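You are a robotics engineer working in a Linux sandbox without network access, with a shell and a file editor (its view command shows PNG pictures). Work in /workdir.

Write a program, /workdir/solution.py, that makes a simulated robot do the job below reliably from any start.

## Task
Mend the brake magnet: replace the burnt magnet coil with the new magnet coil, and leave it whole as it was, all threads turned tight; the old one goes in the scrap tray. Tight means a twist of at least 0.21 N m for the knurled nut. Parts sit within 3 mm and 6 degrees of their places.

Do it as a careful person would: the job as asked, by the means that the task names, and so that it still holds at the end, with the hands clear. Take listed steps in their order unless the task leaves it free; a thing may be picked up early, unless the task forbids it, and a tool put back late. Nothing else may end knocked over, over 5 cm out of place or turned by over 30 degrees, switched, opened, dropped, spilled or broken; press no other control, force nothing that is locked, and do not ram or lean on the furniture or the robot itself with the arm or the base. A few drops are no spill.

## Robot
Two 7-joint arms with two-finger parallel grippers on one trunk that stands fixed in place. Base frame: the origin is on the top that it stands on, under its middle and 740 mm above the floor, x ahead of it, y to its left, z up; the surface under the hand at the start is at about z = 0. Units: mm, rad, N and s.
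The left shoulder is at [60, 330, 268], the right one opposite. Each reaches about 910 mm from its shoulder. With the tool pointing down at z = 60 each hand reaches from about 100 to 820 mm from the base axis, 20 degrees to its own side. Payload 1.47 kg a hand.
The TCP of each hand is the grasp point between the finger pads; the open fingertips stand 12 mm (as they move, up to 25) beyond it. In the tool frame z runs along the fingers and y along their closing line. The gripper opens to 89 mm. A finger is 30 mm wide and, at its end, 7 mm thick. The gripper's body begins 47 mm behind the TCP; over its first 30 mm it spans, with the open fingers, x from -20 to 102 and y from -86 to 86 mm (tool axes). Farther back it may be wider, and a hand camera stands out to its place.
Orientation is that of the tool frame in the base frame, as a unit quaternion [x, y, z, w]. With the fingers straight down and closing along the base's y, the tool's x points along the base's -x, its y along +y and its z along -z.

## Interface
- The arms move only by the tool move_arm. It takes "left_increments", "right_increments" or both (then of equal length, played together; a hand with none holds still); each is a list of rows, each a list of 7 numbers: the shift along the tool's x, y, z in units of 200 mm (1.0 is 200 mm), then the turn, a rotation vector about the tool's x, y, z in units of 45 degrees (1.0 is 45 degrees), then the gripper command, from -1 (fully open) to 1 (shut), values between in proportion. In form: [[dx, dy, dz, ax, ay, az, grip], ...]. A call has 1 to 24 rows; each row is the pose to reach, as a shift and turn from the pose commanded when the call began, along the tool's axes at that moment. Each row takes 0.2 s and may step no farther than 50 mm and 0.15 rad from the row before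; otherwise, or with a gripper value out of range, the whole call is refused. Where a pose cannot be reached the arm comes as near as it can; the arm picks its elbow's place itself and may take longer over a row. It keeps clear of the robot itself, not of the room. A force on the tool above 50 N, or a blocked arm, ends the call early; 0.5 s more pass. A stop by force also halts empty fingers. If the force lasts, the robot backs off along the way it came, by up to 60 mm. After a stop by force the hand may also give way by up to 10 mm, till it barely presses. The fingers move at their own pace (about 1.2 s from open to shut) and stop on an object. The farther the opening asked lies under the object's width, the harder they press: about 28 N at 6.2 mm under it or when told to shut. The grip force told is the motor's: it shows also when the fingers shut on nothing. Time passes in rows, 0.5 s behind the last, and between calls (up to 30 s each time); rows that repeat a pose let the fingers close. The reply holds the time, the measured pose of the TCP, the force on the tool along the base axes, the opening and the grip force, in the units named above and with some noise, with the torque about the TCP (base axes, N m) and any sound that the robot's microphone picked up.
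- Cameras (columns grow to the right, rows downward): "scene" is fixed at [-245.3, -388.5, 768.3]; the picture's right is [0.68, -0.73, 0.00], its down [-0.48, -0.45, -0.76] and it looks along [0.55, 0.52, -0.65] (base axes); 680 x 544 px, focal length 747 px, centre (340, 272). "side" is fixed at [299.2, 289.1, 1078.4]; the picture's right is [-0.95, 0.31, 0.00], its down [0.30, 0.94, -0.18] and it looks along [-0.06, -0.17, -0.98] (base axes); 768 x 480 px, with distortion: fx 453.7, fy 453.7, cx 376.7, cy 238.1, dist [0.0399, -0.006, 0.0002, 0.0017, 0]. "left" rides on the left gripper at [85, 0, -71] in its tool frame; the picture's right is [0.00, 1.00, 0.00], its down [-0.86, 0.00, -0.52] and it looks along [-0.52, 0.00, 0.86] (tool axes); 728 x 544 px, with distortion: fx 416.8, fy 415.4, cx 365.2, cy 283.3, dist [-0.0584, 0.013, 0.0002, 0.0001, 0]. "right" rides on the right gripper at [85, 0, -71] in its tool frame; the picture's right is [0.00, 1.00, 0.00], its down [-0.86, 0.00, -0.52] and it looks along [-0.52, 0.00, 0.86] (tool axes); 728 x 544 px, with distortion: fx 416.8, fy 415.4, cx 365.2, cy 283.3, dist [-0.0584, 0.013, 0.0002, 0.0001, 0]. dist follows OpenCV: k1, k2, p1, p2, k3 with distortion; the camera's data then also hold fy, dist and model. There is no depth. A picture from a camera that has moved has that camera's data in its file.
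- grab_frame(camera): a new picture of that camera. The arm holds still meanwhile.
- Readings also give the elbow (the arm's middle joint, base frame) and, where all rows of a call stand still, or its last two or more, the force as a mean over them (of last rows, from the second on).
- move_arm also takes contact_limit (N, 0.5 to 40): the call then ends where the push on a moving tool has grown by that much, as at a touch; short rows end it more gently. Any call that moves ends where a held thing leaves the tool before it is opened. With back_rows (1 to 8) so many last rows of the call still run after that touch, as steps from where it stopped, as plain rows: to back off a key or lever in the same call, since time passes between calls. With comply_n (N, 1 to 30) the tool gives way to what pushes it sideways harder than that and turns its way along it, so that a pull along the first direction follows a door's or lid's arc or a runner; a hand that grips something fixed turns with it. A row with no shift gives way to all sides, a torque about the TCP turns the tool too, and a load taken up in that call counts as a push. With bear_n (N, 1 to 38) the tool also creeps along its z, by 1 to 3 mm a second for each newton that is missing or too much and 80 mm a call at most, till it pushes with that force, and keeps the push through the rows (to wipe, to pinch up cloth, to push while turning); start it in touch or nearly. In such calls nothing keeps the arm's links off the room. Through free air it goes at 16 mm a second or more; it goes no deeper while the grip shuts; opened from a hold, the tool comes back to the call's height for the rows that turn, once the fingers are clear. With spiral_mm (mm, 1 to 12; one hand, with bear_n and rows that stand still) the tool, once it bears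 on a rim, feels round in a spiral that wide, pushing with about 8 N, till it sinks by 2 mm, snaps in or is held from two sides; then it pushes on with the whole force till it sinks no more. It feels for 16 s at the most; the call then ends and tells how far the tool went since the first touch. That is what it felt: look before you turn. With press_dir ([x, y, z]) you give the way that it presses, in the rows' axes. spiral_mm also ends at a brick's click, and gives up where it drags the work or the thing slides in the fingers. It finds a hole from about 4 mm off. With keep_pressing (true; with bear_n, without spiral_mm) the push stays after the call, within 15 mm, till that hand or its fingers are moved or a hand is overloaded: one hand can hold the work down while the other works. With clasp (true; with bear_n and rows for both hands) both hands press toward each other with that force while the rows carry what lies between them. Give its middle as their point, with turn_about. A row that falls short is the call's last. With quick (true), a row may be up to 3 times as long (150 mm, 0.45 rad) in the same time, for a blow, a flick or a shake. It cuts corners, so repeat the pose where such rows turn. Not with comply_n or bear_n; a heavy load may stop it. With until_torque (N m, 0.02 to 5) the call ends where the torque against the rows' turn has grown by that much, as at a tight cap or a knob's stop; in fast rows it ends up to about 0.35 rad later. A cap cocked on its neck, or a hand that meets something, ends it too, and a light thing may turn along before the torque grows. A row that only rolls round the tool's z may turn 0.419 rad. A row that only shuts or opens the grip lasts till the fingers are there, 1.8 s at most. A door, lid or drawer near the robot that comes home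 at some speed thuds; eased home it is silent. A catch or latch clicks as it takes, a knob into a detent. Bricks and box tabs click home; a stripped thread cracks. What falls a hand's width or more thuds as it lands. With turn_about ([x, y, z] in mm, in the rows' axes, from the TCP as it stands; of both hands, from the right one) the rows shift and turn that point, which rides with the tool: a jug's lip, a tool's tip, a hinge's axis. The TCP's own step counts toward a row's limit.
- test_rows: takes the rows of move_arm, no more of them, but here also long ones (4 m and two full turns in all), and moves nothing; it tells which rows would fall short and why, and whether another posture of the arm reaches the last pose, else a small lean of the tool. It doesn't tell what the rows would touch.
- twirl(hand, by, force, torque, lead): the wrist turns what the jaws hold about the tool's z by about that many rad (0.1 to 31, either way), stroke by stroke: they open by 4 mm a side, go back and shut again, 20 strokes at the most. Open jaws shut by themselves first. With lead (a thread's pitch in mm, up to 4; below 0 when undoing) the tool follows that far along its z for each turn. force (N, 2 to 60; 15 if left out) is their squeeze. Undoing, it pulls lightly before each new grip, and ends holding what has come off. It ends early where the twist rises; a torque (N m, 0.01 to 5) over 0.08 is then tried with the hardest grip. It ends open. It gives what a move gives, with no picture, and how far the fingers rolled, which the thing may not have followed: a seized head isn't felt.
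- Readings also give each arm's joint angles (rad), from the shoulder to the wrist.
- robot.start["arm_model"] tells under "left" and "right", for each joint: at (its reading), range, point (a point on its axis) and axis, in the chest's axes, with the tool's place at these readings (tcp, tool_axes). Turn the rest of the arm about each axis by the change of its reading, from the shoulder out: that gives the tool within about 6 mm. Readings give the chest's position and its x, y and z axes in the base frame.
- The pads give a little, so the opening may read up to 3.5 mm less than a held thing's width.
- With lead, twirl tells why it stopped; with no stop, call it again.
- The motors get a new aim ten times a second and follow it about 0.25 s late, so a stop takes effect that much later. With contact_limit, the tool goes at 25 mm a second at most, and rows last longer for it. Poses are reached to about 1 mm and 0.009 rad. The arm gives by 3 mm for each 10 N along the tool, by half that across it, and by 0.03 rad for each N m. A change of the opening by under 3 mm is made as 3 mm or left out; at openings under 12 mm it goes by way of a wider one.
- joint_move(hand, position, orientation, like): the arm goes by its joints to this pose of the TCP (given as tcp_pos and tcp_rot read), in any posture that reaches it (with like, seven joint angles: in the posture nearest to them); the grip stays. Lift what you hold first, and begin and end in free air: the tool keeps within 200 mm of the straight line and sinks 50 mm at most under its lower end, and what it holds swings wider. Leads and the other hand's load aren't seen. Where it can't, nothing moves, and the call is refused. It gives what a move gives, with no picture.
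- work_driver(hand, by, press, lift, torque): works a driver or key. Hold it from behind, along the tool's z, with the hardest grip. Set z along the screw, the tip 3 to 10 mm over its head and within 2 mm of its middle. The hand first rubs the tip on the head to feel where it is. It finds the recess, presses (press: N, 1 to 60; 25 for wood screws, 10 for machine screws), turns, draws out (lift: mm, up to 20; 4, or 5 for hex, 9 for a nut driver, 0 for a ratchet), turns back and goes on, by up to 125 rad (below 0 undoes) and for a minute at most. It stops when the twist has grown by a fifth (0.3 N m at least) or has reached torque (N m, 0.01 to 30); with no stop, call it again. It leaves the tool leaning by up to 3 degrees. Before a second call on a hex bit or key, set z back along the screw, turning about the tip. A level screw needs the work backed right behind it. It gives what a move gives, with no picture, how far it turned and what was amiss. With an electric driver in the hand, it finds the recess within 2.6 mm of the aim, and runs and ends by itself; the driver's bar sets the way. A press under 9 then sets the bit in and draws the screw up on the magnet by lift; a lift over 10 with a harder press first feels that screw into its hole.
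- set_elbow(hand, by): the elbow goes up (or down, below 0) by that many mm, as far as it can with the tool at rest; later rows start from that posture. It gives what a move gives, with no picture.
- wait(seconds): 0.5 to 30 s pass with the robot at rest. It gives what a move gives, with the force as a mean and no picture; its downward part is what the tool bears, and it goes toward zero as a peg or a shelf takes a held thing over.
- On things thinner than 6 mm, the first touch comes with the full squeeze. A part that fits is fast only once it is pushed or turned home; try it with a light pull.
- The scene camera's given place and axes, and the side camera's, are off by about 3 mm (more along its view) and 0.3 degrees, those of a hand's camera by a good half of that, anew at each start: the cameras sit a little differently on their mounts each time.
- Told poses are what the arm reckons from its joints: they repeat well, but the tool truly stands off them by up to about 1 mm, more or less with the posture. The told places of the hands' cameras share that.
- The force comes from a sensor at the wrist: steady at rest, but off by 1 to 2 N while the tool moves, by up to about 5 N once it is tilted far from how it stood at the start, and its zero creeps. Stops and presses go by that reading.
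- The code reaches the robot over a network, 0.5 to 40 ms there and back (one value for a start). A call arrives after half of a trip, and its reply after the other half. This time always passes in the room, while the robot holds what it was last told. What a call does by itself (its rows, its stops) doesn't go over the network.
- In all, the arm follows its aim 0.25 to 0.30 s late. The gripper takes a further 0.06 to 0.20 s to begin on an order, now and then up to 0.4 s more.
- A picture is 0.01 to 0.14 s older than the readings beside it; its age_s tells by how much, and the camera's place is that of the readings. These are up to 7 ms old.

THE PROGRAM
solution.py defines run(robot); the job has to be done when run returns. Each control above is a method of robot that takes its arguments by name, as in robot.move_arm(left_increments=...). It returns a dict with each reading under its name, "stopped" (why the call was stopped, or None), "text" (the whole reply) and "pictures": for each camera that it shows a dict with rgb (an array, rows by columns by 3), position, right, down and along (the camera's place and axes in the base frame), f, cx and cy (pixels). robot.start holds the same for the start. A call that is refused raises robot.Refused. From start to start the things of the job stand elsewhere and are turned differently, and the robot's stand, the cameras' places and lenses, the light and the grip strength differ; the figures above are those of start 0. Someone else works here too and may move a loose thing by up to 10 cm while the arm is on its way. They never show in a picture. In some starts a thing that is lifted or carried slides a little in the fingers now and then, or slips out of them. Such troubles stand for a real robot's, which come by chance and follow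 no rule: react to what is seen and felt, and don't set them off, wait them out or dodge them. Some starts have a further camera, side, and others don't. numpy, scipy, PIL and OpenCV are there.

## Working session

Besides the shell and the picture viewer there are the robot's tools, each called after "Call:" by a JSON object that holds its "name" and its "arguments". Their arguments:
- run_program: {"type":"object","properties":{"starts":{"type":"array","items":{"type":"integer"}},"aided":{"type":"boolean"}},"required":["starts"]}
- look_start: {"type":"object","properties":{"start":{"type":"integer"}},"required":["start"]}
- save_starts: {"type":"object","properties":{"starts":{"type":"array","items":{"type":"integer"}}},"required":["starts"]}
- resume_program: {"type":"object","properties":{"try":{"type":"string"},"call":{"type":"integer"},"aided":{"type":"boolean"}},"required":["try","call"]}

Start 0 reads:
time_s: 0.0
left_tcp_pos: [385.7, 255.6, 306.7]
left_tcp_rot: [0.0, 1.0, 0.0, 0.001]
left_contact_force: [0.0, 0.0, 0.0]
left_wrist_torque: [0.0, 0.0, 0.0]
left_width: 88.8
left_grasp_force: 0.1
left_joint angles: [1.403, -0.845, -0.803, 2.241, -0.571, 1.566, -2.337]
left_elbow: [65.0, 529.1, 489.8]
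right_tcp_pos: [376.4, -108.5, 370.7]
right_tcp_rot: [0.0, 1.0, 0.0, 0.0]
right_contact_force: [0.0, 0.0, 0.0]
right_wrist_torque: [0.0, 0.0, 0.0]
right_width: 88.8
right_grasp_force: 0.1
right_joint angles: [0.984, -0.318, -0.304, 1.937, -0.094, 1.508, -2.442]
right_elbow: [48.9, -375.2, 562.1]
chest position: [0.1, 0.0, 268.1]
chest axes: [[1.0, -0.0004, 0.0], [0.0004, 1.0, 0.0], [0.0, 0.0, 1.0]]
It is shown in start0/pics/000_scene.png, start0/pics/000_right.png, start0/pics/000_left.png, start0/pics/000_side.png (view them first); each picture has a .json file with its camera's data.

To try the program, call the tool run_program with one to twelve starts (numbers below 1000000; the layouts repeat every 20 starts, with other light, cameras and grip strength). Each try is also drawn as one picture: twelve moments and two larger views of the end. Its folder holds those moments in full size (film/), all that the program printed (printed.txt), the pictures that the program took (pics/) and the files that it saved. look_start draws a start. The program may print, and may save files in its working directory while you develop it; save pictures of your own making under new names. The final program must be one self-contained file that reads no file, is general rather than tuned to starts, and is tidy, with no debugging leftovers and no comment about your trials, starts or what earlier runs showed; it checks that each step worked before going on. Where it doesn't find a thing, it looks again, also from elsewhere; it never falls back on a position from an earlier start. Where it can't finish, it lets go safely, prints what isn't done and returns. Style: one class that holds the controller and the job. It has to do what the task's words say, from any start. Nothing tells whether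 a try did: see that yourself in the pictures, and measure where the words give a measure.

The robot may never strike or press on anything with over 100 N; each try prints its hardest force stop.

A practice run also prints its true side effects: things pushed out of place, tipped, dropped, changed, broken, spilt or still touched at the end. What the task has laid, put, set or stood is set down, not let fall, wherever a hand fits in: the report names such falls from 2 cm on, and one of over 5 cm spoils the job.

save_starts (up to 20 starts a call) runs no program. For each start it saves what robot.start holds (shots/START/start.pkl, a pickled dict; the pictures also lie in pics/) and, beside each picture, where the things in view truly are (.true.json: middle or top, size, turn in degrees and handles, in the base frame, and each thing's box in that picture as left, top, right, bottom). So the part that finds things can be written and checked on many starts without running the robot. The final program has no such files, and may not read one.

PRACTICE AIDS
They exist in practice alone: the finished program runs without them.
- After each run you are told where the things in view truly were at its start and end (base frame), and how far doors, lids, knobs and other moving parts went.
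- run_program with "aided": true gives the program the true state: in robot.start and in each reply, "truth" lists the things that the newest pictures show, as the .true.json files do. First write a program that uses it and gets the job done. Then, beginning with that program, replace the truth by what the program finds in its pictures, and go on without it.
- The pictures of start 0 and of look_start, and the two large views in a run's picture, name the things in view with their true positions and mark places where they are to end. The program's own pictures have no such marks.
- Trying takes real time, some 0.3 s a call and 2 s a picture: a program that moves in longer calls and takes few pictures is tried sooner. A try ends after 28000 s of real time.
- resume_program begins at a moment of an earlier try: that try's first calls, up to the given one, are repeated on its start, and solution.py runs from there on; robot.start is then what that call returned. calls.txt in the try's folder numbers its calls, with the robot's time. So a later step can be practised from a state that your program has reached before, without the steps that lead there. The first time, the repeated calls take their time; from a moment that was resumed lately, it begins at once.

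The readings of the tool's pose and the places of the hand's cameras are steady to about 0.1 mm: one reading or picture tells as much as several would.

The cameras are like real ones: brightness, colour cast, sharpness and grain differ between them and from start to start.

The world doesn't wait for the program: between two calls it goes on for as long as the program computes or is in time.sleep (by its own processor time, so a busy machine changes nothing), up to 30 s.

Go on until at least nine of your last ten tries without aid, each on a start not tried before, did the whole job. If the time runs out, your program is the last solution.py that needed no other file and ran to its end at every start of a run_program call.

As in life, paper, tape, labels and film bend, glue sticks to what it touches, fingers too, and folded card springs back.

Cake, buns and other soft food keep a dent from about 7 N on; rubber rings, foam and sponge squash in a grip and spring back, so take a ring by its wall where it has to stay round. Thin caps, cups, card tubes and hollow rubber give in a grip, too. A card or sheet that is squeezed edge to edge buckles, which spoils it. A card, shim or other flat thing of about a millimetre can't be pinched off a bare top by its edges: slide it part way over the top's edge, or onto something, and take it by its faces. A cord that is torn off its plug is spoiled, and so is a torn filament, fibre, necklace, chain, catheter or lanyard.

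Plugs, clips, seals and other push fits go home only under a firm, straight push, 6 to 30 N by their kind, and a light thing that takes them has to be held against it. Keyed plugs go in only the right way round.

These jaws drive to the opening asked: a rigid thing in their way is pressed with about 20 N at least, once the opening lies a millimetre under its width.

```bash
cd /workdir; ls -laR . | head -50; for f in start0/pics/*.json; do echo $f; cat $f; echo; done; nproc; free -g; python3 -c "import cv2, scipy, numpy; print(cv2.__version__, scipy.__version__, numpy.__version__)"
```

```text
.:
total 16
drwxr-xr-x  4 agent agent 4096 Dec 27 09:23 .
drwxr-xr-x 22 root  root  4096 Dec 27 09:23 ..
drwxr-xr-x  2 agent agent 4096 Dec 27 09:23 pics
drwxr-xr-x  3 agent agent 4096 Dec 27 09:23 start0

./pics:
total 8
drwxr-xr-x 2 agent agent 4096 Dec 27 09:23 .
drwxr-xr-x 4 agent agent 4096 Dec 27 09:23 ..

./start0:
total 12
drwxr-xr-x 3 agent agent 4096 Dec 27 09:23 .
drwxr-xr-x 4 agent agent 4096 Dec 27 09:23 ..
drwxr-xr-x 2 agent agent 4096 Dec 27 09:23 pics

./start0/pics:
total 2036
drwxr-xr-x 2 agent agent   4096 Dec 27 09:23 .
drwxr-xr-x 3 agent agent   4096 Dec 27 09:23 ..
-rw-r--r-- 1 agent agent    269 Jan  1  1970 000_left.json
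-rw-r--r-- 1 agent agent 471434 Jan  1  1970 000_left.png
-rw-r--r-- 1 agent agent    266 Jan  1  1970 000_right.json
-rw-r--r-- 1 agent agent 482749 Jan  1  1970 000_right.png
-rw-r--r-- 1 agent agent    197 Jan  1  1970 000_scene.json
-rw-r--r-- 1 agent agent 623723 Jan  1  1970 000_scene.png
-rw-r--r-- 1 agent agent    273 Jan  1  1970 000_side.json
-rw-r--r-- 1 agent agent 473408 Jan  1  1970 000_side.png
start0/pics/000_left.json
{"position": [300.5, 255.6, 377.9], "right": [-0.0006, 1.0, 0.0007], "down": [0.8545, 0.0001, 0.5194], "along": [0.5194, 0.0009, -0.8545], "f": 416.8, "cx": 365.2, "cy": 283.3, "fy": 415.4, "dist": [-0.0584, 0.013, 0.0002, 0.0001, 0], "model": "radial", "age_s": 0.016}
start0/pics/000_right.json
{"position": [290.5, -108.6, 442.1], "right": [-0.0005, 1.0, 0.0004], "down": [0.856, 0.0002, 0.517], "along": [0.517, 0.0005, -0.856], "f": 416.8, "cx": 365.2, "cy": 283.3, "fy": 415.4, "dist": [-0.0584, 0.013, 0.0002, 0.0001, 0], "model": "radial", "age_s": 0.036}
start0/pics/000_scene.json
{"position": [-245.3, -388.5, 768.3], "right": [0.6836, -0.7298, 0.0], "down": [-0.4767, -0.4466, -0.7572], "along": [0.5526, 0.5176, -0.6532], "f": 747.3, "cx": 340.0, "cy": 272.0, "age_s": 0.017}
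start0/pics/000_side.json
{"position": [299.2, 289.1, 1078.4], "right": [-0.9513, 0.3082, 0.0], "down": [0.3031, 0.9357, -0.1806], "along": [-0.0557, -0.1718, -0.9836], "f": 453.7, "cx": 376.7, "cy": 238.1, "fy": 453.7, "dist": [0.0399, -0.006, 0.0002, 0.0017, 0], "model": "radial", "age_s": 0.014}
2
               total        used        free      shared  buff/cache   available
Mem:               3           0           3           0           0           3
Swap:              0           0           0
4.12.0 1.16.1 2.3.5
```

View /workdir/start0/pics/000_scene.png

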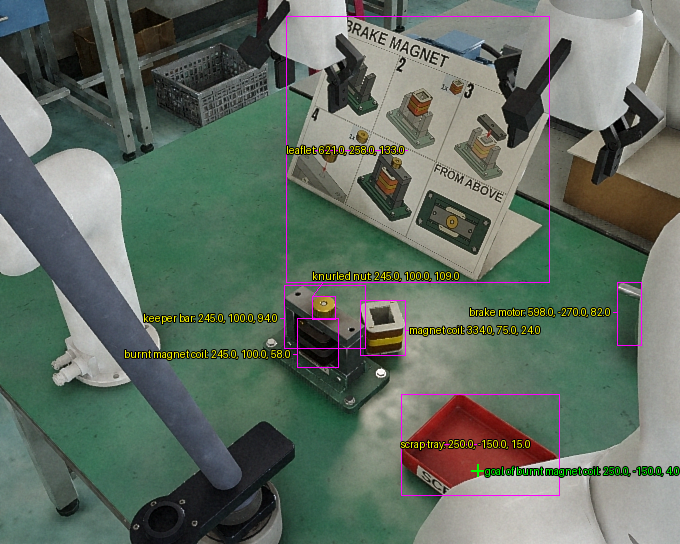

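View /workdir/start0/pics/000_right.png

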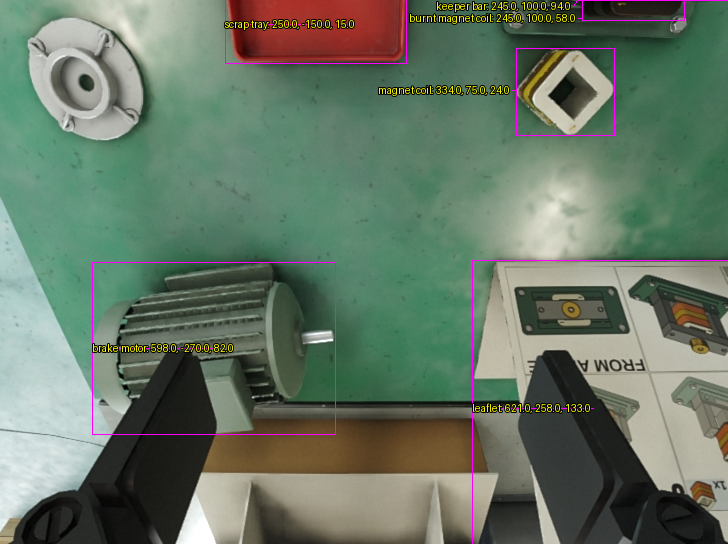

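View /workdir/start0/pics/000_left.png

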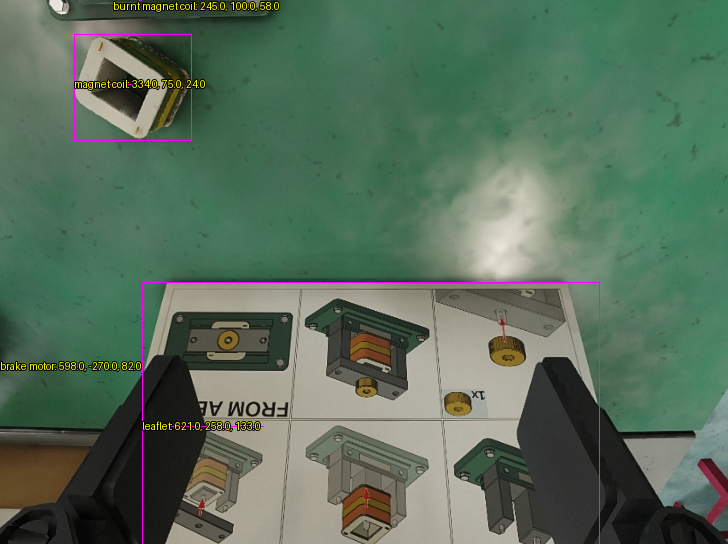

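View /workdir/start0/pics/000_side.png

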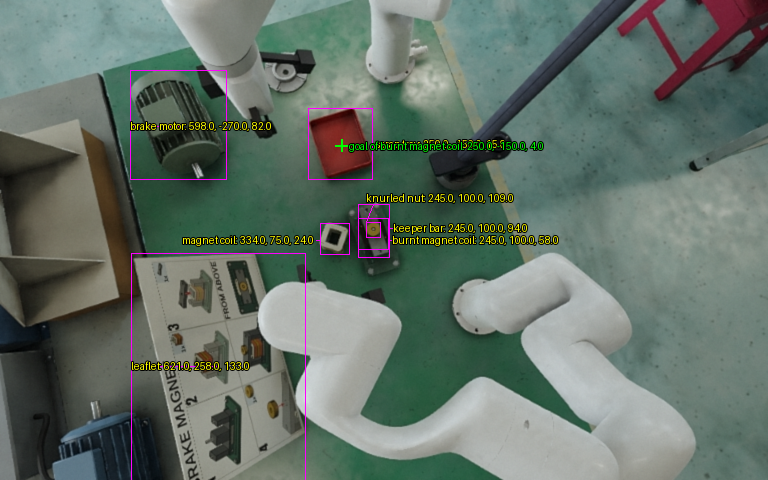

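Call:
{"name": "save_starts", "arguments": {"starts": [0,1,2,3,4,5,6,7,8,9,10,11,12,13,14,15,16,17,18,19]}}

```text
shots/0: start.pkl, pics/000_scene.true.json, pics/000_right.true.json, pics/000_left.true.json, pics/000_side.true.json
shots/1: start.pkl, pics/000_scene.true.json, pics/000_right.true.json, pics/000_left.true.json, pics/000_side.true.json
shots/2: start.pkl, pics/000_scene.true.json, pics/000_right.true.json, pics/000_left.true.json, pics/000_side.true.json
shots/3: start.pkl, pics/000_scene.true.json, pics/000_right.true.json, pics/000_left.true.json, pics/000_side.true.json
shots/4: start.pkl, pics/000_scene.true.json, pics/000_right.true.json, pics/000_left.true.json, pics/000_side.true.json
shots/5: start.pkl, pics/000_scene.true.json, pics/000_right.true.json, pics/000_left.true.json, pics/000_side.true.json
shots/6: start.pkl, pics/000_scene.true.json, pics/000_right.true.json, pics/000_left.true.json, pics/000_side.true.json
shots/7: start.pkl, pics/000_scene.true.json, pics/000_right.true.json, pics/000_left.true.json, pics/000_side.true.json
shots/8: start.pkl, pics/000_scene.true.json, pics/000_right.true.json, pics/000_left.true.json, pics/000_side.true.json
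shots/9: start.pkl, pics/000_scene.true.json, pics/000_right.true.json, pics/000_left.true.json, pics/000_side.true.json
shots/10: start.pkl, pics/000_scene.true.json, pics/000_right.true.json, pics/000_left.true.json, pics/000_side.true.json
shots/11: start.pkl, pics/000_scene.true.json, pics/000_right.true.json, pics/000_left.true.json, pics/000_side.true.json
shots/12: start.pkl, pics/000_scene.true.json, pics/000_right.true.json, pics/000_left.true.json, pics/000_side.true.json
shots/13: start.pkl, pics/000_scene.true.json, pics/000_right.true.json, pics/000_left.true.json, pics/000_side.true.json
shots/14: start.pkl, pics/000_scene.true.json, pics/000_right.true.json, pics/000_left.true.json, pics/000_side.true.json
shots/15: start.pkl, pics/000_scene.true.json, pics/000_right.true.json, pics/000_left.true.json, pics/000_side.true.json
shots/16: start.pkl, pics/000_scene.true.json, pics/000_right.true.json, pics/000_left.true.json, pics/000_side.true.json
shots/17: start.pkl, pics/000_scene.true.json, pics/000_right.true.json, pics/000_left.true.json, pics/000_side.true.json
shots/18: start.pkl, pics/000_scene.true.json, pics/000_right.true.json, pics/000_left.true.json, pics/000_side.true.json
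shots/19: start.pkl, pics/000_scene.true.json, pics/000_right.true.json, pics/000_left.true.json, pics/000_side.true.json
```

```bash
cd /workdir; ls shots/0 shots/0/pics; cat shots/0/pics/000_scene.true.json; python3 -c "
import pickle
d=pickle.load(open('shots/0/start.pkl','rb'))
for k,v in d.items():
    if k=='pictures':
        for c,p in v.items(): print(c,{a:(b if a!='rgb' else b.shape) for a,b in p.items()})
    else: print(k,':',v)
"
```

```text
shots/0:
pics
start.pkl

shots/0/pics:
000_left.json
000_left.png
000_left.true.json
000_right.json
000_right.png
000_right.true.json
000_scene.json
000_scene.png
000_scene.true.json
000_side.json
000_side.png
000_side.true.json
{"time_s": 0.0, "things": [{"name": "magnet coil", "centre": [334.0, 75.0, 24.0], "size": [54.0, 57.0, 48.0], "yaw": 144.0, "tilt": 0, "foot_top_z": [0.0, 48.0], "box": [360, 300, 405, 355]}, {"name": "keeper bar", "centre": [245.0, 100.0, 94.0], "size": [112.0, 34.0, 16.0], "yaw": -90.0, "tilt": 0, "foot_top_z": [86.0, 102.0], "box": [284, 285, 365, 348]}, {"name": "knurled nut", "centre": [245.0, 100.0, 109.0], "size": [29.0, 29.0, 14.0], "yaw": -90.0, "tilt": 0, "foot_top_z": [102.0, 116.0], "box": [312, 296, 335, 319]}, {"name": "burnt magnet coil", "centre": [245.0, 100.0, 58.0], "size": [54.0, 57.0, 48.0], "yaw": -90.0, "tilt": 0, "foot_top_z": [34.0, 82.0], "box": [297, 318, 338, 367]}, {"name": "scrap tray", "top": [250.0, -150.0, 4.0], "size": [144.0, 114.0], "yaw": -90.0}, {"name": "leaflet", "centre": [621.0, 258.0, 133.0], "size": [420.0, 193.0, 265.0], "yaw": -90.0, "tilt": 0, "foot_top_z": [0.0, 265.0], "box": [286, 16, 549, 282]}, {"name": "scrap tray", "centre": [250.0, -150.0, 15.0], "size": [150.0, 120.0, 30.0], "yaw": -90.0, "tilt": 0, "foot_top_z": [0.0, 30.0], "box": [401,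 394, 559, 495]}, {"name": "brake motor", "centre": [598.0, -270.0, 82.0], "size": [253.0, 137.0, 163.0], "yaw": -82.0, "tilt": 0, "foot_top_z": [0.0, 163.0], "box": [617, 282, 641, 345]}]}stopped : None
text : time_s: 0.0
left_tcp_pos: [385.7, 255.6, 306.7]
left_tcp_rot: [0.0, 1.0, 0.0, 0.001]
left_contact_force: [0.0, 0.0, 0.0]
left_wrist_torque: [0.0, 0.0, 0.0]
left_width: 88.8
left_grasp_force: 0.1
left_joint angles: [1.403, -0.845, -0.803, 2.241, -0.571, 1.566, -2.337]
left_elbow: [65.0, 529.1, 489.8]
right_tcp_pos: [376.4, -108.5, 370.7]
right_tcp_rot: [0.0, 1.0, 0.0, 0.0]
right_contact_force: [0.0, 0.0, 0.0]
right_wrist_torque: [0.0, 0.0, 0.0]
right_width: 88.8
right_grasp_force: 0.1
right_joint angles: [0.984, -0.318, -0.304, 1.937, -0.094, 1.508, -2.442]
right_elbow: [48.9, -375.2, 562.1]
chest position: [0.1, 0.0, 268.1]
chest axes: [[1.0, -0.0004, 0.0], [0.0004, 1.0, 0.0], [0.0, 0.0, 1.0]]
time_s : 0.0
left_tcp_pos : [385.7, 255.6, 306.7]
left_tcp_rot : [0.0, 1.0, 0.0, 0.001]
left_contact_force : [0.0, 0.0, 0.0]
left_wrist_torque : [0.0, 0.0, 0.0]
left_width : 88.8
left_grasp_force : 0.1
left_joint angles : [1.403, -0.845, -0.803, 2.241, -0.571, 1.566, -2.337]
left_elbow : [65.0, 529.1, 489.8]
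right_tcp_pos : [376.4, -108.5, 370.7]
right_tcp_rot : [0.0, 1.0, 0.0, 0.0]
right_contact_force : [0.0, 0.0, 0.0]
right_wrist_torque : [0.0, 0.0, 0.0]
right_width : 88.8
right_grasp_force : 0.1
right_joint angles : [0.984, -0.318, -0.304, 1.937, -0.094, 1.508, -2.442]
right_elbow : [48.9, -375.2, 562.1]
chest position : [0.1, 0.0, 268.1]
chest axes : [[1.0, -0.0004, 0.0], [0.0004, 1.0, 0.0], [0.0, 0.0, 1.0]]
scene {'position': array([-245.3, -388.5,  768.3]), 'right': array([ 0.6836, -0.7298,  0.    ]), 'down': array([-0.4767, -0.4466, -0.7572]), 'along': array([ 0.5526,  0.5176, -0.6532]), 'f': 747.3, 'cx': 340.0, 'cy': 272.0, 'age_s': 0.017, 'rgb': (544, 680, 3)}
right {'position': array([ 290.5, -108.6,  442.1]), 'right': array([-5.e-04,  1.e+00,  4.e-04]), 'down': array([8.56e-01, 2.00e-04, 5.17e-01]), 'along': array([ 5.17e-01,  5.00e-04, -8.56e-01]), 'f': 416.8, 'cx': 365.2, 'cy': 283.3, 'fy': 415.4, 'dist': array([-0.0584,  0.013 ,  0.0002,  0.0001,  0.    ]), 'model': 'radial', 'age_s': 0.036, 'rgb': (544, 728, 3)}
left {'position': array([300.5, 255.6, 377.9]), 'right': array([-6.e-04,  1.e+00,  7.e-04]), 'down': array([8.545e-01, 1.000e-04, 5.194e-01]), 'along': array([ 0.5194,  0.0009, -0.8545]), 'f': 416.8, 'cx': 365.2, 'cy': 283.3, 'fy': 415.4, 'dist': array([-0.0584,  0.013 ,  0.0002,  0.0001,  0.    ]), 'model': 'radial', 'age_s': 0.016, 'rgb': (544, 728, 3)}
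side {'position': array([ 299.2,  289.1, 1078.4]), 'right': array([-0.9513,  0.3082,  0.    ]), 'down': array([ 0.3031,  0.9357, -0.1806]), 'along': array([-0.0557, -0.1718, -0.9836]), 'f': 453.7, 'cx': 376.7, 'cy': 238.1, 'fy': 453.7, 'dist': array([ 0.0399, -0.006 ,  0.0002,  0.0017,  0.    ]), 'model': 'radial', 'age_s': 0.014, 'rgb': (480, 768, 3)}
arm_model : {'left': {'at': [1.40394, -0.84526, -0.80233, 2.24083, -0.5702, 1.56486, -2.33647], 'range': [[-3.05433, 3.05433], [-2.02458, 2.05949], [-3.05433, 3.05433], [-0.05236, 3.15905], [-3.05433, 3.05433], [-1.65806, 3.10669], [-3.05433, 3.05433]], 'point': [[60.0, 330.0, 0.0], [60.0, 330.0, 0.0], [23.6, 546.2, 194.4], [64.8, 528.6, 221.7], [332.4, 310.3, 285.5], [332.4, 310.3, 285.5], [385.3, 255.5, 188.6]], 'axis': [[0.0, 0.0, -1.0], [0.9861, 0.1661, 0.0], [0.1243, -0.7378, -0.6635], [0.6061, 0.5859, -0.5379], [-0.6929, 0.721, 0.0045], [0.721, 0.6929, 0.0022], [-0.0026, -0.0005, 1.0]], 'slides': [False, False, False, False, False, False, False], 'tcp': [385.7, 255.6, 38.8], 'tool_axes': [[-1.0, 0.0002, -0.0026], [0.0002, 1.0, 0.0005], [0.0026, 0.0005, -1.0]]}, 'right': {'at': [0.98471, -0.318, -0.30439, 1.93801, -0.09355, 1.50849, -2.44084], 'range': [[-3.05433, 3.05433], [-2.02458, 2.05949], [-3.05433, 3.05433], [-0.05236, 3.15905], [-3.05433, 3.05433], [-1.65806, 3.10669], [-3.05433, 3.05433]], 'point': [[60.0, -330.0, 0.0], [60.0, -330.0, 0.0], [9.3, -406.3, 278.3], [48.7, -375.4, 294.0], [318.4, -157.5, 349.6], [318.4, -157.5, 349.6], [376.5, -108.5, 252.6]], 'axis': [[0.0, 0.0, 1.0], [-0.8331, 0.5531, 0.0], [-0.173, -0.2605, 0.9499], [-0.6374, 0.7649, 0.0937], [0.7629, 0.6434, -0.0626], [-0.6447, 0.7645, 0.0004], [-0.0005, 0.0001, -1.0]], 'slides': [False, False, False, False, False, False, False], 'tcp': [376.4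, -108.4, 102.8], 'tool_axes': [[-1.0, 0.0001, 0.0005], [0.0001, 1.0, 0.0001], [-0.0005, 0.0001, -1.0]]}}
```

```bash
cd /workdir; mkdir -p dev view; cat > dev/summ.py <<'E'
import pickle, json, glob, numpy as np, cv2
for s in range(20):
    d=pickle.load(open(f'shots/{s}/start.pkl','rb'))
    th={}
    for f in glob.glob(f'shots/{s}/pics/*.true.json'):
        for t in json.load(open(f))['things']:
            if 'centre' in t: th[t['name']]=t
    print('==',s, list(d['pictures']), 'L',d['left_tcp_pos'],d['left_tcp_rot'],'R',d['right_tcp_pos'],d['right_tcp_rot'],'chest',d['chest position'],d['chest axes'][0], 'scene', d['pictures']['scene']['position'], d['pictures']['scene']['f'], d['pictures']['left']['f'], d['pictures']['left']['rgb'].shape)
    for n,t in sorted(th.items()): print('    ',n,t['centre'],t['size'],t['yaw'],t['tilt'])
E
python3 dev/summ.py
```

```text
== 0 ['scene', 'right', 'left', 'side'] L [385.7, 255.6, 306.7] [0.0, 1.0, 0.0, 0.001] R [376.4, -108.5, 370.7] [0.0, 1.0, 0.0, 0.0] chest [0.1, 0.0, 268.1] [1.0, -0.0004, 0.0] scene [-245.3 -388.5  768.3] 747.3 416.8 (544, 728, 3)
     brake motor [598.0, -270.0, 82.0] [253.0, 137.0, 163.0] -82.0 0
     burnt magnet coil [245.0, 100.0, 58.0] [54.0, 57.0, 48.0] -90.0 0
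     keeper bar [245.0, 100.0, 94.0] [112.0, 34.0, 16.0] -90.0 0
     knurled nut [245.0, 100.0, 109.0] [29.0, 29.0, 14.0] -90.0 0
     leaflet [621.0, 258.0, 133.0] [420.0, 193.0, 265.0] -90.0 0
     magnet coil [334.0, 75.0, 24.0] [54.0, 57.0, 48.0] 144.0 0
     scrap tray [250.0, -150.0, 15.0] [150.0, 120.0, 30.0] -90.0 0
== 1 ['scene', 'right', 'left', 'side'] L [353.5, 167.7, 378.4] [0.001, 1.0, -0.001, 0.0] R [366.6, -138.5, 336.7] [0.001, 1.0, 0.0, 0.0] chest [0.1, 0.1, 267.9] [1.0, -0.0004, 0.0] scene [183.8 682.9 867. ] 747.3 416.8 (544, 728, 3)
     brake motor [598.0, -370.0, 82.0] [253.0, 137.0, 163.0] -82.0 0
     burnt magnet coil [245.0, 0.0, 58.0] [54.0, 57.0, 48.0] -90.0 0
     keeper bar [245.0, 0.0, 94.0] [112.0, 34.0, 16.0] -90.0 0
     knurled nut [245.0, 0.0, 109.0] [29.0, 29.0, 14.0] -90.0 0
     leaflet [573.0, 201.0, 133.0] [420.0, 193.0, 265.0] -106.0 0
     magnet coil [178.0, 240.0, 24.0] [54.0, 57.0, 48.0] -163.0 0
     scrap tray [250.0, -250.0, 15.0] [150.0, 120.0, 30.0] -90.0 0
== 2 ['scene', 'right', 'left', 'side'] L [327.1, 215.7, 385.8] [0.0, 1.0, 0.0, 0.0] R [381.0, -91.9, 383.5] [0.0, 1.0, 0.0, 0.001] chest [-0.0, -0.0, 267.9] [1.0, 0.0, 0.0] scene [-185.2 -395.9  854.9] 632.4 416.8 (544, 728, 3)
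     brake motor [549.0, -320.0, 82.0] [253.0, 137.0, 163.0] -82.0 0
     burnt magnet coil [195.0, 50.0, 58.0] [54.0, 57.0, 48.0] -90.0 0
     keeper bar [195.0, 50.0, 94.0] [112.0, 34.0, 16.0] -90.0 0
     knurled nut [195.0, 50.0, 109.0] [29.0, 29.0, 14.0] -90.0 0
     leaflet [452.0, 187.0, 133.0] [420.0, 193.0, 265.0] -89.0 0
     magnet coil [184.0, 199.0, 24.0] [54.0, 57.0, 48.0] 171.0 0
     scrap tray [200.0, -200.0, 15.0] [150.0, 120.0, 30.0] -90.0 0
== 3 ['scene', 'right', 'left', 'side'] L [419.1, 485.2, 316.9] [0.0, 1.0, 0.0, 0.0] R [463.2, -7.3, 326.3] [0.001, 1.0, 0.001, -0.001] chest [-0.0, -0.0, 268.1] [1.0, 0.0, 0.0] scene [ -82.5 -292.4  901.3] 585.4 416.8 (544, 728, 3)
     brake motor [599.0, -220.0, 82.0] [253.0, 137.0, 163.0] -82.0 0
     burnt magnet coil [245.0, 150.0, 58.0] [54.0, 57.0, 48.0] -90.0 0
     keeper bar [245.0, 150.0, 94.0] [112.0, 34.0, 16.0] -90.0 0
     knurled nut [245.0, 150.0, 109.0] [29.0, 29.0, 14.0] -90.0 0
     leaflet [490.0, 330.0, 133.0] [420.0, 193.0, 265.0] -86.0 0
     magnet coil [158.0, 170.0, 24.0] [54.0, 57.0, 48.0] 29.0 0
     scrap tray [250.0, -100.0, 15.0] [150.0, 120.0, 30.0] -90.0 0
== 4 ['scene', 'right', 'left', 'side'] L [391.4, 18.3, 396.6] [0.0, 1.0, 0.0, 0.0] R [382.0, -470.8, 319.9] [0.0, 1.0, 0.0, 0.001] chest [0.1, 0.0, 268.0] [1.0, 0.0, 0.0] scene [-158.1  245.2  895. ] 499.9 416.8 (544, 728, 3)
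     brake motor [599.0, -470.0, 82.0] [253.0, 137.0, 163.0] -82.0 0
     burnt magnet coil [245.0, -100.0, 58.0] [54.0, 57.0, 48.0] -90.0 0
     end shield [325.0, -580.0, 12.0] [110.0, 110.0, 24.0] 4.0 0
     keeper bar [245.0, -100.0, 94.0] [112.0, 34.0, 16.0] -90.0 0
     knurled nut [245.0, -100.0, 109.0] [29.0, 29.0, 14.0] -90.0 0
     leaflet [543.0, -67.0, 133.0] [420.0, 193.0, 265.0] -83.0 0
     magnet coil [126.0, 145.0, 24.0] [54.0, 57.0, 48.0] 163.0 0
     scrap tray [250.0, -350.0, 15.0] [150.0, 120.0, 30.0] -90.0 0
== 5 ['scene', 'right', 'left', 'side'] L [333.2, 320.9, 381.7] [0.002, 1.0, 0.001, -0.001] R [462.5, -14.3, 387.5] [0.0, 1.0, 0.0, 0.0] chest [0.0, 0.2, 268.0] [1.0, -0.0004, 0.0] scene [-270.9 -360.6  740.6] 552.6 416.8 (544, 728, 3)
     brake motor [498.0, -270.0, 82.0] [253.0, 137.0, 163.0] -82.0 0
     burnt magnet coil [145.0, 100.0, 58.0] [54.0, 57.0, 48.0] -90.0 0
     keeper bar [145.0, 100.0, 94.0] [112.0, 34.0, 16.0] -90.0 0
     knurled nut [145.0, 100.0, 109.0] [29.0, 29.0, 14.0] -90.0 0
     leaflet [528.0, 92.0, 133.0] [420.0, 193.0, 265.0] -91.0 0
     magnet coil [198.0, 236.0, 24.0] [54.0, 57.0, 48.0] -90.0 0
== 6 ['scene', 'right', 'left', 'side'] L [404.8, 443.2, 373.1] [0.001, 1.0, -0.001, 0.0] R [389.0, -44.4, 295.7] [0.0, 1.0, 0.0, 0.0] chest [-0.0, -0.0, 268.1] [1.0, -0.0004, 0.0] scene [-133.  -265.6  925. ] 538.7 416.8 (544, 728, 3)
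     brake motor [598.0, -270.0, 82.0] [253.0, 137.0, 163.0] -82.0 0
     burnt magnet coil [245.0, 100.0, 58.0] [54.0, 57.0, 48.0] -90.0 0
     end shield [325.0, -380.0, 12.0] [110.0, 110.0, 24.0] 4.0 0
     keeper bar [245.0, 100.0, 94.0] [112.0, 34.0, 16.0] -90.0 0
     knurled nut [245.0, 100.0, 109.0] [29.0, 29.0, 14.0] -90.0 0
     leaflet [548.0, 178.0, 133.0] [420.0, 193.0, 265.0] -94.0 0
     magnet coil [189.0, 278.0, 24.0] [54.0, 57.0, 48.0] -72.0 0
     scrap tray [250.0, -150.0, 15.0] [150.0, 120.0, 30.0] -90.0 0
== 7 ['scene', 'right', 'left', 'side'] L [419.4, 195.9, 298.0] [0.001, 1.0, 0.0, 0.0] R [430.5, -169.4, 304.3] [0.0, 1.0, -0.002, 0.0] chest [0.1, 0.0, 268.0] [1.0, -0.0004, 0.0] scene [-262.4 -518.5 1173.7] 747.3 416.8 (544, 728, 3)
     brake motor [548.0, -320.0, 82.0] [253.0, 137.0, 163.0] -82.0 0
     burnt magnet coil [195.0, 50.0, 58.0] [54.0, 57.0, 48.0] -90.0 0
     end shield [275.0, -430.0, 12.0] [110.0, 110.0, 24.0] 4.0 0
     keeper bar [195.0, 50.0, 94.0] [112.0, 34.0, 16.0] -90.0 0
     knurled nut [195.0, 50.0, 109.0] [29.0, 29.0, 14.0] -90.0 0
     leaflet [495.0, 166.0, 133.0] [420.0, 193.0, 265.0] -88.0 0
     magnet coil [285.0, 183.0, 24.0] [54.0, 57.0, 48.0] -139.0 0
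     scrap tray [200.0, -200.0, 15.0] [150.0, 120.0, 30.0] -90.0 0
== 8 ['scene', 'right', 'left', 'side'] L [371.7, 123.6, 387.7] [0.0, 1.0, 0.0, 0.0] R [549.4, -330.0, 357.2] [0.0, 1.0, 0.0, 0.0] chest [-0.2, -0.0, 268.1] [1.0, 0.0, 0.0] scene [-280.6 -574.2  755.1] 747.3 416.8 (544, 728, 3)
     brake motor [499.0, -320.0, 82.0] [253.0, 137.0, 163.0] -82.0 0
     burnt magnet coil [145.0, 50.0, 58.0] [54.0, 57.0, 48.0] -90.0 0
     hook-up chart [796.0, -190.0, 183.0] [420.0, 193.0, 365.0] 90.0 0
     keeper bar [145.0, 50.0, 94.0] [112.0, 34.0, 16.0] -90.0 0
     knurled nut [145.0, 50.0, 109.0] [29.0, 29.0, 14.0] -90.0 0
     leaflet [464.0, 219.0, 133.0] [420.0, 193.0, 265.0] -85.0 0
     magnet coil [246.0, 46.0, 24.0] [54.0, 57.0, 48.0] -81.0 0
== 9 ['scene', 'right', 'left', 'side'] L [373.0, 275.1, 311.8] [0.0, 1.0, -0.002, 0.001] R [382.8, -84.6, 336.7] [0.001, 1.0, 0.0, 0.001] chest [0.1, 0.1, 267.9] [1.0, -0.0004, 0.0] scene [-135.7  282.1  874.9] 670.9 416.8 (544, 728, 3)
     brake motor [598.0, -270.0, 82.0] [253.0, 137.0, 163.0] -82.0 0
     burnt magnet coil [245.0, 100.0, 58.0] [54.0, 57.0, 48.0] -90.0 0
     end shield [325.0, -380.0, 12.0] [110.0, 110.0, 24.0] 4.0 0
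     keeper bar [245.0, 100.0, 94.0] [112.0, 34.0, 16.0] -90.0 0
     knurled nut [245.0, 100.0, 109.0] [29.0, 29.0, 14.0] -90.0 0
     leaflet [609.0, 169.0, 133.0] [420.0, 193.0, 265.0] -77.0 0
     magnet coil [391.0, 114.0, 24.0] [54.0, 57.0, 48.0] 79.0 0
     scrap tray [250.0, -150.0, 15.0] [150.0, 120.0, 30.0] -90.0 0
== 10 ['scene', 'right', 'left', 'side'] L [365.5, 141.1, 365.4] [0.0, 1.0, 0.0, 0.0] R [360.9, -153.4, 368.9] [0.0, 1.0, -0.002, 0.002] chest [0.0, 0.2, 268.1] [1.0, 0.0, 0.0] scene [-182.3  374.   857.4] 677.9 416.8 (544, 728, 3)
     brake motor [599.0, -370.0, 82.0] [253.0, 137.0, 163.0] -82.0 0
     burnt magnet coil [245.0, 0.0, 58.0] [54.0, 57.0, 48.0] -90.0 0
     keeper bar [245.0, 0.0, 94.0] [112.0, 34.0, 16.0] -90.0 0
     knurled nut [245.0, 0.0, 109.0] [29.0, 29.0, 14.0] -90.0 0
     leaflet [497.0, 5.0, 133.0] [420.0, 193.0, 265.0] -88.0 0
     magnet coil [273.0, 303.0, 24.0] [54.0, 57.0, 48.0] 6.0 0
     scrap tray [250.0, -250.0, 15.0] [150.0, 120.0, 30.0] -90.0 0
== 11 ['scene', 'right', 'left', 'side'] L [368.8, 280.7, 373.3] [0.0, 1.0, -0.002, 0.001] R [549.5, -330.1, 372.5] [0.0, 1.0, 0.0, 0.0] chest [0.1, 0.1, 267.8] [1.0, 0.0, 0.0] scene [823.1 -82.1 923.7] 596.6 416.8 (544, 728, 3)
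     brake motor [499.0, -320.0, 82.0] [253.0, 137.0, 163.0] -82.0 0
     burnt magnet coil [145.0, 50.0, 58.0] [54.0, 57.0, 48.0] -90.0 0
     hook-up chart [796.0, -190.0, 183.0] [420.0, 193.0, 365.0] 90.0 0
     keeper bar [145.0, 50.0, 94.0] [112.0, 34.0, 16.0] -90.0 0
     knurled nut [145.0, 50.0, 109.0] [29.0, 29.0, 14.0] -90.0 0
     leaflet [399.0, 69.0, 133.0] [420.0, 193.0, 265.0] -111.0 0
     magnet coil [137.0, 220.0, 24.0] [54.0, 57.0, 48.0] -67.0 0
== 12 ['scene', 'right', 'left', 'side'] L [373.8, 547.1, 405.2] [0.001, 1.0, 0.001, 0.0] R [317.1, 46.1, 377.3] [0.001, 1.0, 0.0, 0.0] chest [-0.0, 0.0, 267.9] [1.0, -0.0004, 0.0] scene [ -70.1 -279.4  929.3] 477.7 416.8 (544, 728, 3)
     burnt magnet coil [195.0, 150.0, 58.0] [54.0, 57.0, 48.0] -90.0 0
     keeper bar [195.0, 150.0, 94.0] [112.0, 34.0, 16.0] -90.0 0
     knurled nut [195.0, 150.0, 109.0] [29.0, 29.0, 14.0] -90.0 0
     leaflet [533.0, 319.0, 133.0] [420.0, 193.0, 265.0] -87.0 0
     magnet coil [266.0, 342.0, 24.0] [54.0, 57.0, 48.0] 102.0 0
     scrap tray [200.0, -100.0, 15.0] [150.0, 120.0, 30.0] -90.0 0
== 13 ['scene', 'right', 'left', 'side'] L [379.1, 99.5, 386.2] [-0.001, 1.0, 0.0, 0.0] R [396.2, -237.9, 315.2] [0.0, 1.0, 0.0, -0.001] chest [-0.1, -0.0, 268.2] [1.0, -0.0004, 0.0] scene [-238.1 -621.2 1143.1] 747.3 416.8 (544, 728, 3)
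     brake motor [598.0, -370.0, 82.0] [253.0, 137.0, 163.0] -82.0 0
     burnt magnet coil [245.0, 0.0, 58.0] [54.0, 57.0, 48.0] -90.0 0
     end shield [325.0, -480.0, 12.0] [110.0, 110.0, 24.0] 4.0 0
     keeper bar [245.0, 0.0, 94.0] [112.0, 34.0, 16.0] -90.0 0
     knurled nut [245.0, 0.0, 109.0] [29.0, 29.0, 14.0] -90.0 0
     leaflet [542.0, 35.0, 133.0] [420.0, 193.0, 265.0] -90.0 0
     magnet coil [354.0, 64.0, 24.0] [54.0, 57.0, 48.0] -156.0 0
     scrap tray [250.0, -250.0, 15.0] [150.0, 120.0, 30.0] -90.0 0
== 14 ['scene', 'right', 'left', 'side'] L [461.7, 29.1, 359.9] [0.001, 1.0, 0.0, 0.0] R [374.9, -271.8, 344.3] [0.0, 1.0, -0.001, -0.001] chest [-0.0, -0.1, 268.0] [1.0, -0.0004, 0.0] scene [-100.8  280.9  893.7] 747.3 416.8 (544, 728, 3)
     brake motor [598.0, -420.0, 82.0] [253.0, 137.0, 163.0] -82.0 0
     burnt magnet coil [245.0, -50.0, 58.0] [54.0, 57.0, 48.0] -90.0 0
     end shield [325.0, -530.0, 12.0] [110.0, 110.0, 24.0] 4.0 0
     keeper bar [245.0, -50.0, 94.0] [112.0, 34.0, 16.0] -90.0 0
     knurled nut [245.0, -50.0, 109.0] [29.0, 29.0, 14.0] -90.0 0
     leaflet [558.0, 125.0, 133.0] [420.0, 193.0, 265.0] -76.0 0
     magnet coil [348.0, 69.0, 24.0] [54.0, 57.0, 48.0] -1.0 0
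     scrap tray [250.0, -300.0, 15.0] [150.0, 120.0, 30.0] -90.0 0
== 15 ['scene', 'right', 'left', 'side'] L [392.5, 294.7, 320.4] [0.001, 1.0, 0.0, 0.0] R [462.2, -25.2, 360.4] [0.0, 1.0, 0.0, 0.0] chest [0.1, -0.0, 268.1] [1.0, -0.0004, 0.0] scene [-597.4 -620.9  935.6] 747.3 416.8 (544, 728, 3)
     brake motor [548.0, -270.0, 82.0] [253.0, 137.0, 163.0] -82.0 0
     burnt magnet coil [195.0, 100.0, 58.0] [54.0, 57.0, 48.0] -90.0 0
     keeper bar [195.0, 100.0, 94.0] [112.0, 34.0, 16.0] -90.0 0
     knurled nut [195.0, 100.0, 109.0] [29.0, 29.0, 14.0] -90.0 0
     leaflet [488.0, 318.0, 133.0] [420.0, 193.0, 265.0] -102.0 0
     magnet coil [67.0, 153.0, 24.0] [54.0, 57.0, 48.0] 102.0 0
== 16 ['scene', 'right', 'left', 'side'] L [399.1, 461.2, 395.3] [0.0, 1.0, 0.0, 0.0] R [462.2, 21.7, 340.1] [0.0, 1.0, 0.0, 0.0] chest [-0.1, -0.1, 267.9] [1.0, -0.0004, 0.0] scene [ 325.9 -567.6  754.9] 747.3 416.8 (544, 728, 3)
     brake motor [548.0, -270.0, 82.0] [253.0, 137.0, 163.0] -82.0 0
     burnt magnet coil [195.0, 100.0, 58.0] [54.0, 57.0, 48.0] -90.0 0
     keeper bar [195.0, 100.0, 94.0] [112.0, 34.0, 16.0] -90.0 0
     knurled nut [195.0, 100.0, 109.0] [29.0, 29.0, 14.0] -90.0 0
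     leaflet [527.0, 249.0, 133.0] [420.0, 193.0, 265.0] -76.0 0
     magnet coil [178.0, 279.0, 24.0] [54.0, 57.0, 48.0] 155.0 0
== 17 ['scene', 'right', 'left', 'side'] L [366.2, 282.7, 309.1] [0.001, 1.0, 0.0, 0.0] R [373.4, -118.4, 356.6] [0.001, 1.0, 0.0, 0.0] chest [0.1, 0.2, 267.8] [1.0, -0.0004, 0.0] scene [-300.2  323.9  717.3] 624.6 416.8 (544, 728, 3)
     brake motor [598.0, -270.0, 82.0] [253.0, 137.0, 163.0] -82.0 0
     burnt magnet coil [245.0, 100.0, 58.0] [54.0, 57.0, 48.0] -90.0 0
     end shield [325.0, -380.0, 12.0] [110.0, 110.0, 24.0] 4.0 0
     keeper bar [245.0, 100.0, 94.0] [112.0, 34.0, 16.0] -90.0 0
     knurled nut [245.0, 100.0, 109.0] [29.0, 29.0, 14.0] -90.0 0
     leaflet [577.0, 175.0, 133.0] [420.0, 193.0, 265.0] -72.0 0
     magnet coil [347.0, 132.0, 24.0] [54.0, 57.0, 48.0] 16.0 0
     scrap tray [250.0, -150.0, 15.0] [150.0, 120.0, 30.0] -90.0 0
== 18 ['scene', 'right', 'left', 'side'] L [359.0, 154.6, 342.7] [0.002, 1.0, 0.0, 0.0] R [364.8, -142.7, 324.2] [0.0, 1.0, 0.0, 0.0] chest [0.2, -0.1, 268.1] [1.0, -0.0004, 0.0] scene [-367.6  478.4  617. ] 679.1 416.8 (544, 728, 3)
     brake motor [598.0, -370.0, 82.0] [253.0, 137.0, 163.0] -82.0 0
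     burnt magnet coil [245.0, 0.0, 58.0] [54.0, 57.0, 48.0] -90.0 0
     keeper bar [245.0, 0.0, 94.0] [112.0, 34.0, 16.0] -90.0 0
     knurled nut [245.0, 0.0, 109.0] [29.0, 29.0, 14.0] -90.0 0
     leaflet [591.0, 9.0, 133.0] [420.0, 193.0, 265.0] -86.0 0
     magnet coil [90.0, 199.0, 24.0] [54.0, 57.0, 48.0] -25.0 0
     scrap tray [250.0, -250.0, 15.0] [150.0, 120.0, 30.0] -90.0 0
== 19 ['scene', 'right', 'left', 'side'] L [375.1, 270.5, 347.9] [0.0, 1.0, 0.0, 0.001] R [369.8, -129.4, 379.8] [0.001, 1.0, 0.001, 0.0] chest [-0.1, 0.0, 268.1] [1.0, -0.0004, 0.0] scene [-231.4  418.8  841.2] 708.0 416.8 (544, 728, 3)
     brake motor [548.0, -320.0, 82.0] [253.0, 137.0, 163.0] -82.0 0
     burnt magnet coil [195.0, 50.0, 58.0] [54.0, 57.0, 48.0] -90.0 0
     keeper bar [195.0, 50.0, 94.0] [112.0, 34.0, 16.0] -90.0 0
     knurled nut [195.0, 50.0, 109.0] [29.0, 29.0, 14.0] -90.0 0
     leaflet [453.0, 235.0, 133.0] [420.0, 193.0, 265.0] -72.0 0
     magnet coil [154.0, 216.0, 24.0] [54.0, 57.0, 48.0] -178.0 0
     scrap tray [200.0, -200.0, 15.0] [150.0, 120.0, 30.0] -90.0 0
```

```bash
cd /workdir; cat > dev/mont.py <<'E'
import pickle, numpy as np, cv2, sys
for cam in ['scene','side']:
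  for part in range(2):
    ims=[]
    for s in range(part*10,part*10+10):
        d=pickle.load(open(f'shots/{s}/start.pkl','rb'))
        im=cv2.cvtColor(d['pictures'][cam]['rgb'],cv2.COLOR_RGB2BGR)
        im=cv2.resize(im,(500,400 if cam=='scene' else 312),interpolation=cv2.INTER_AREA)
        cv2.putText(im,str(s),(5,25),0,0.9,(0,255,255),2)
        ims.append(im)
    ims+= [ims[0]*0]*2
    cv2.imwrite(f'view/m_{cam}{part}.jpg',np.vstack([np.hstack(ims[i*4:i*4+4]) for i in range(3)]))
E
python3 dev/mont.py
```

```text
(no output)
```

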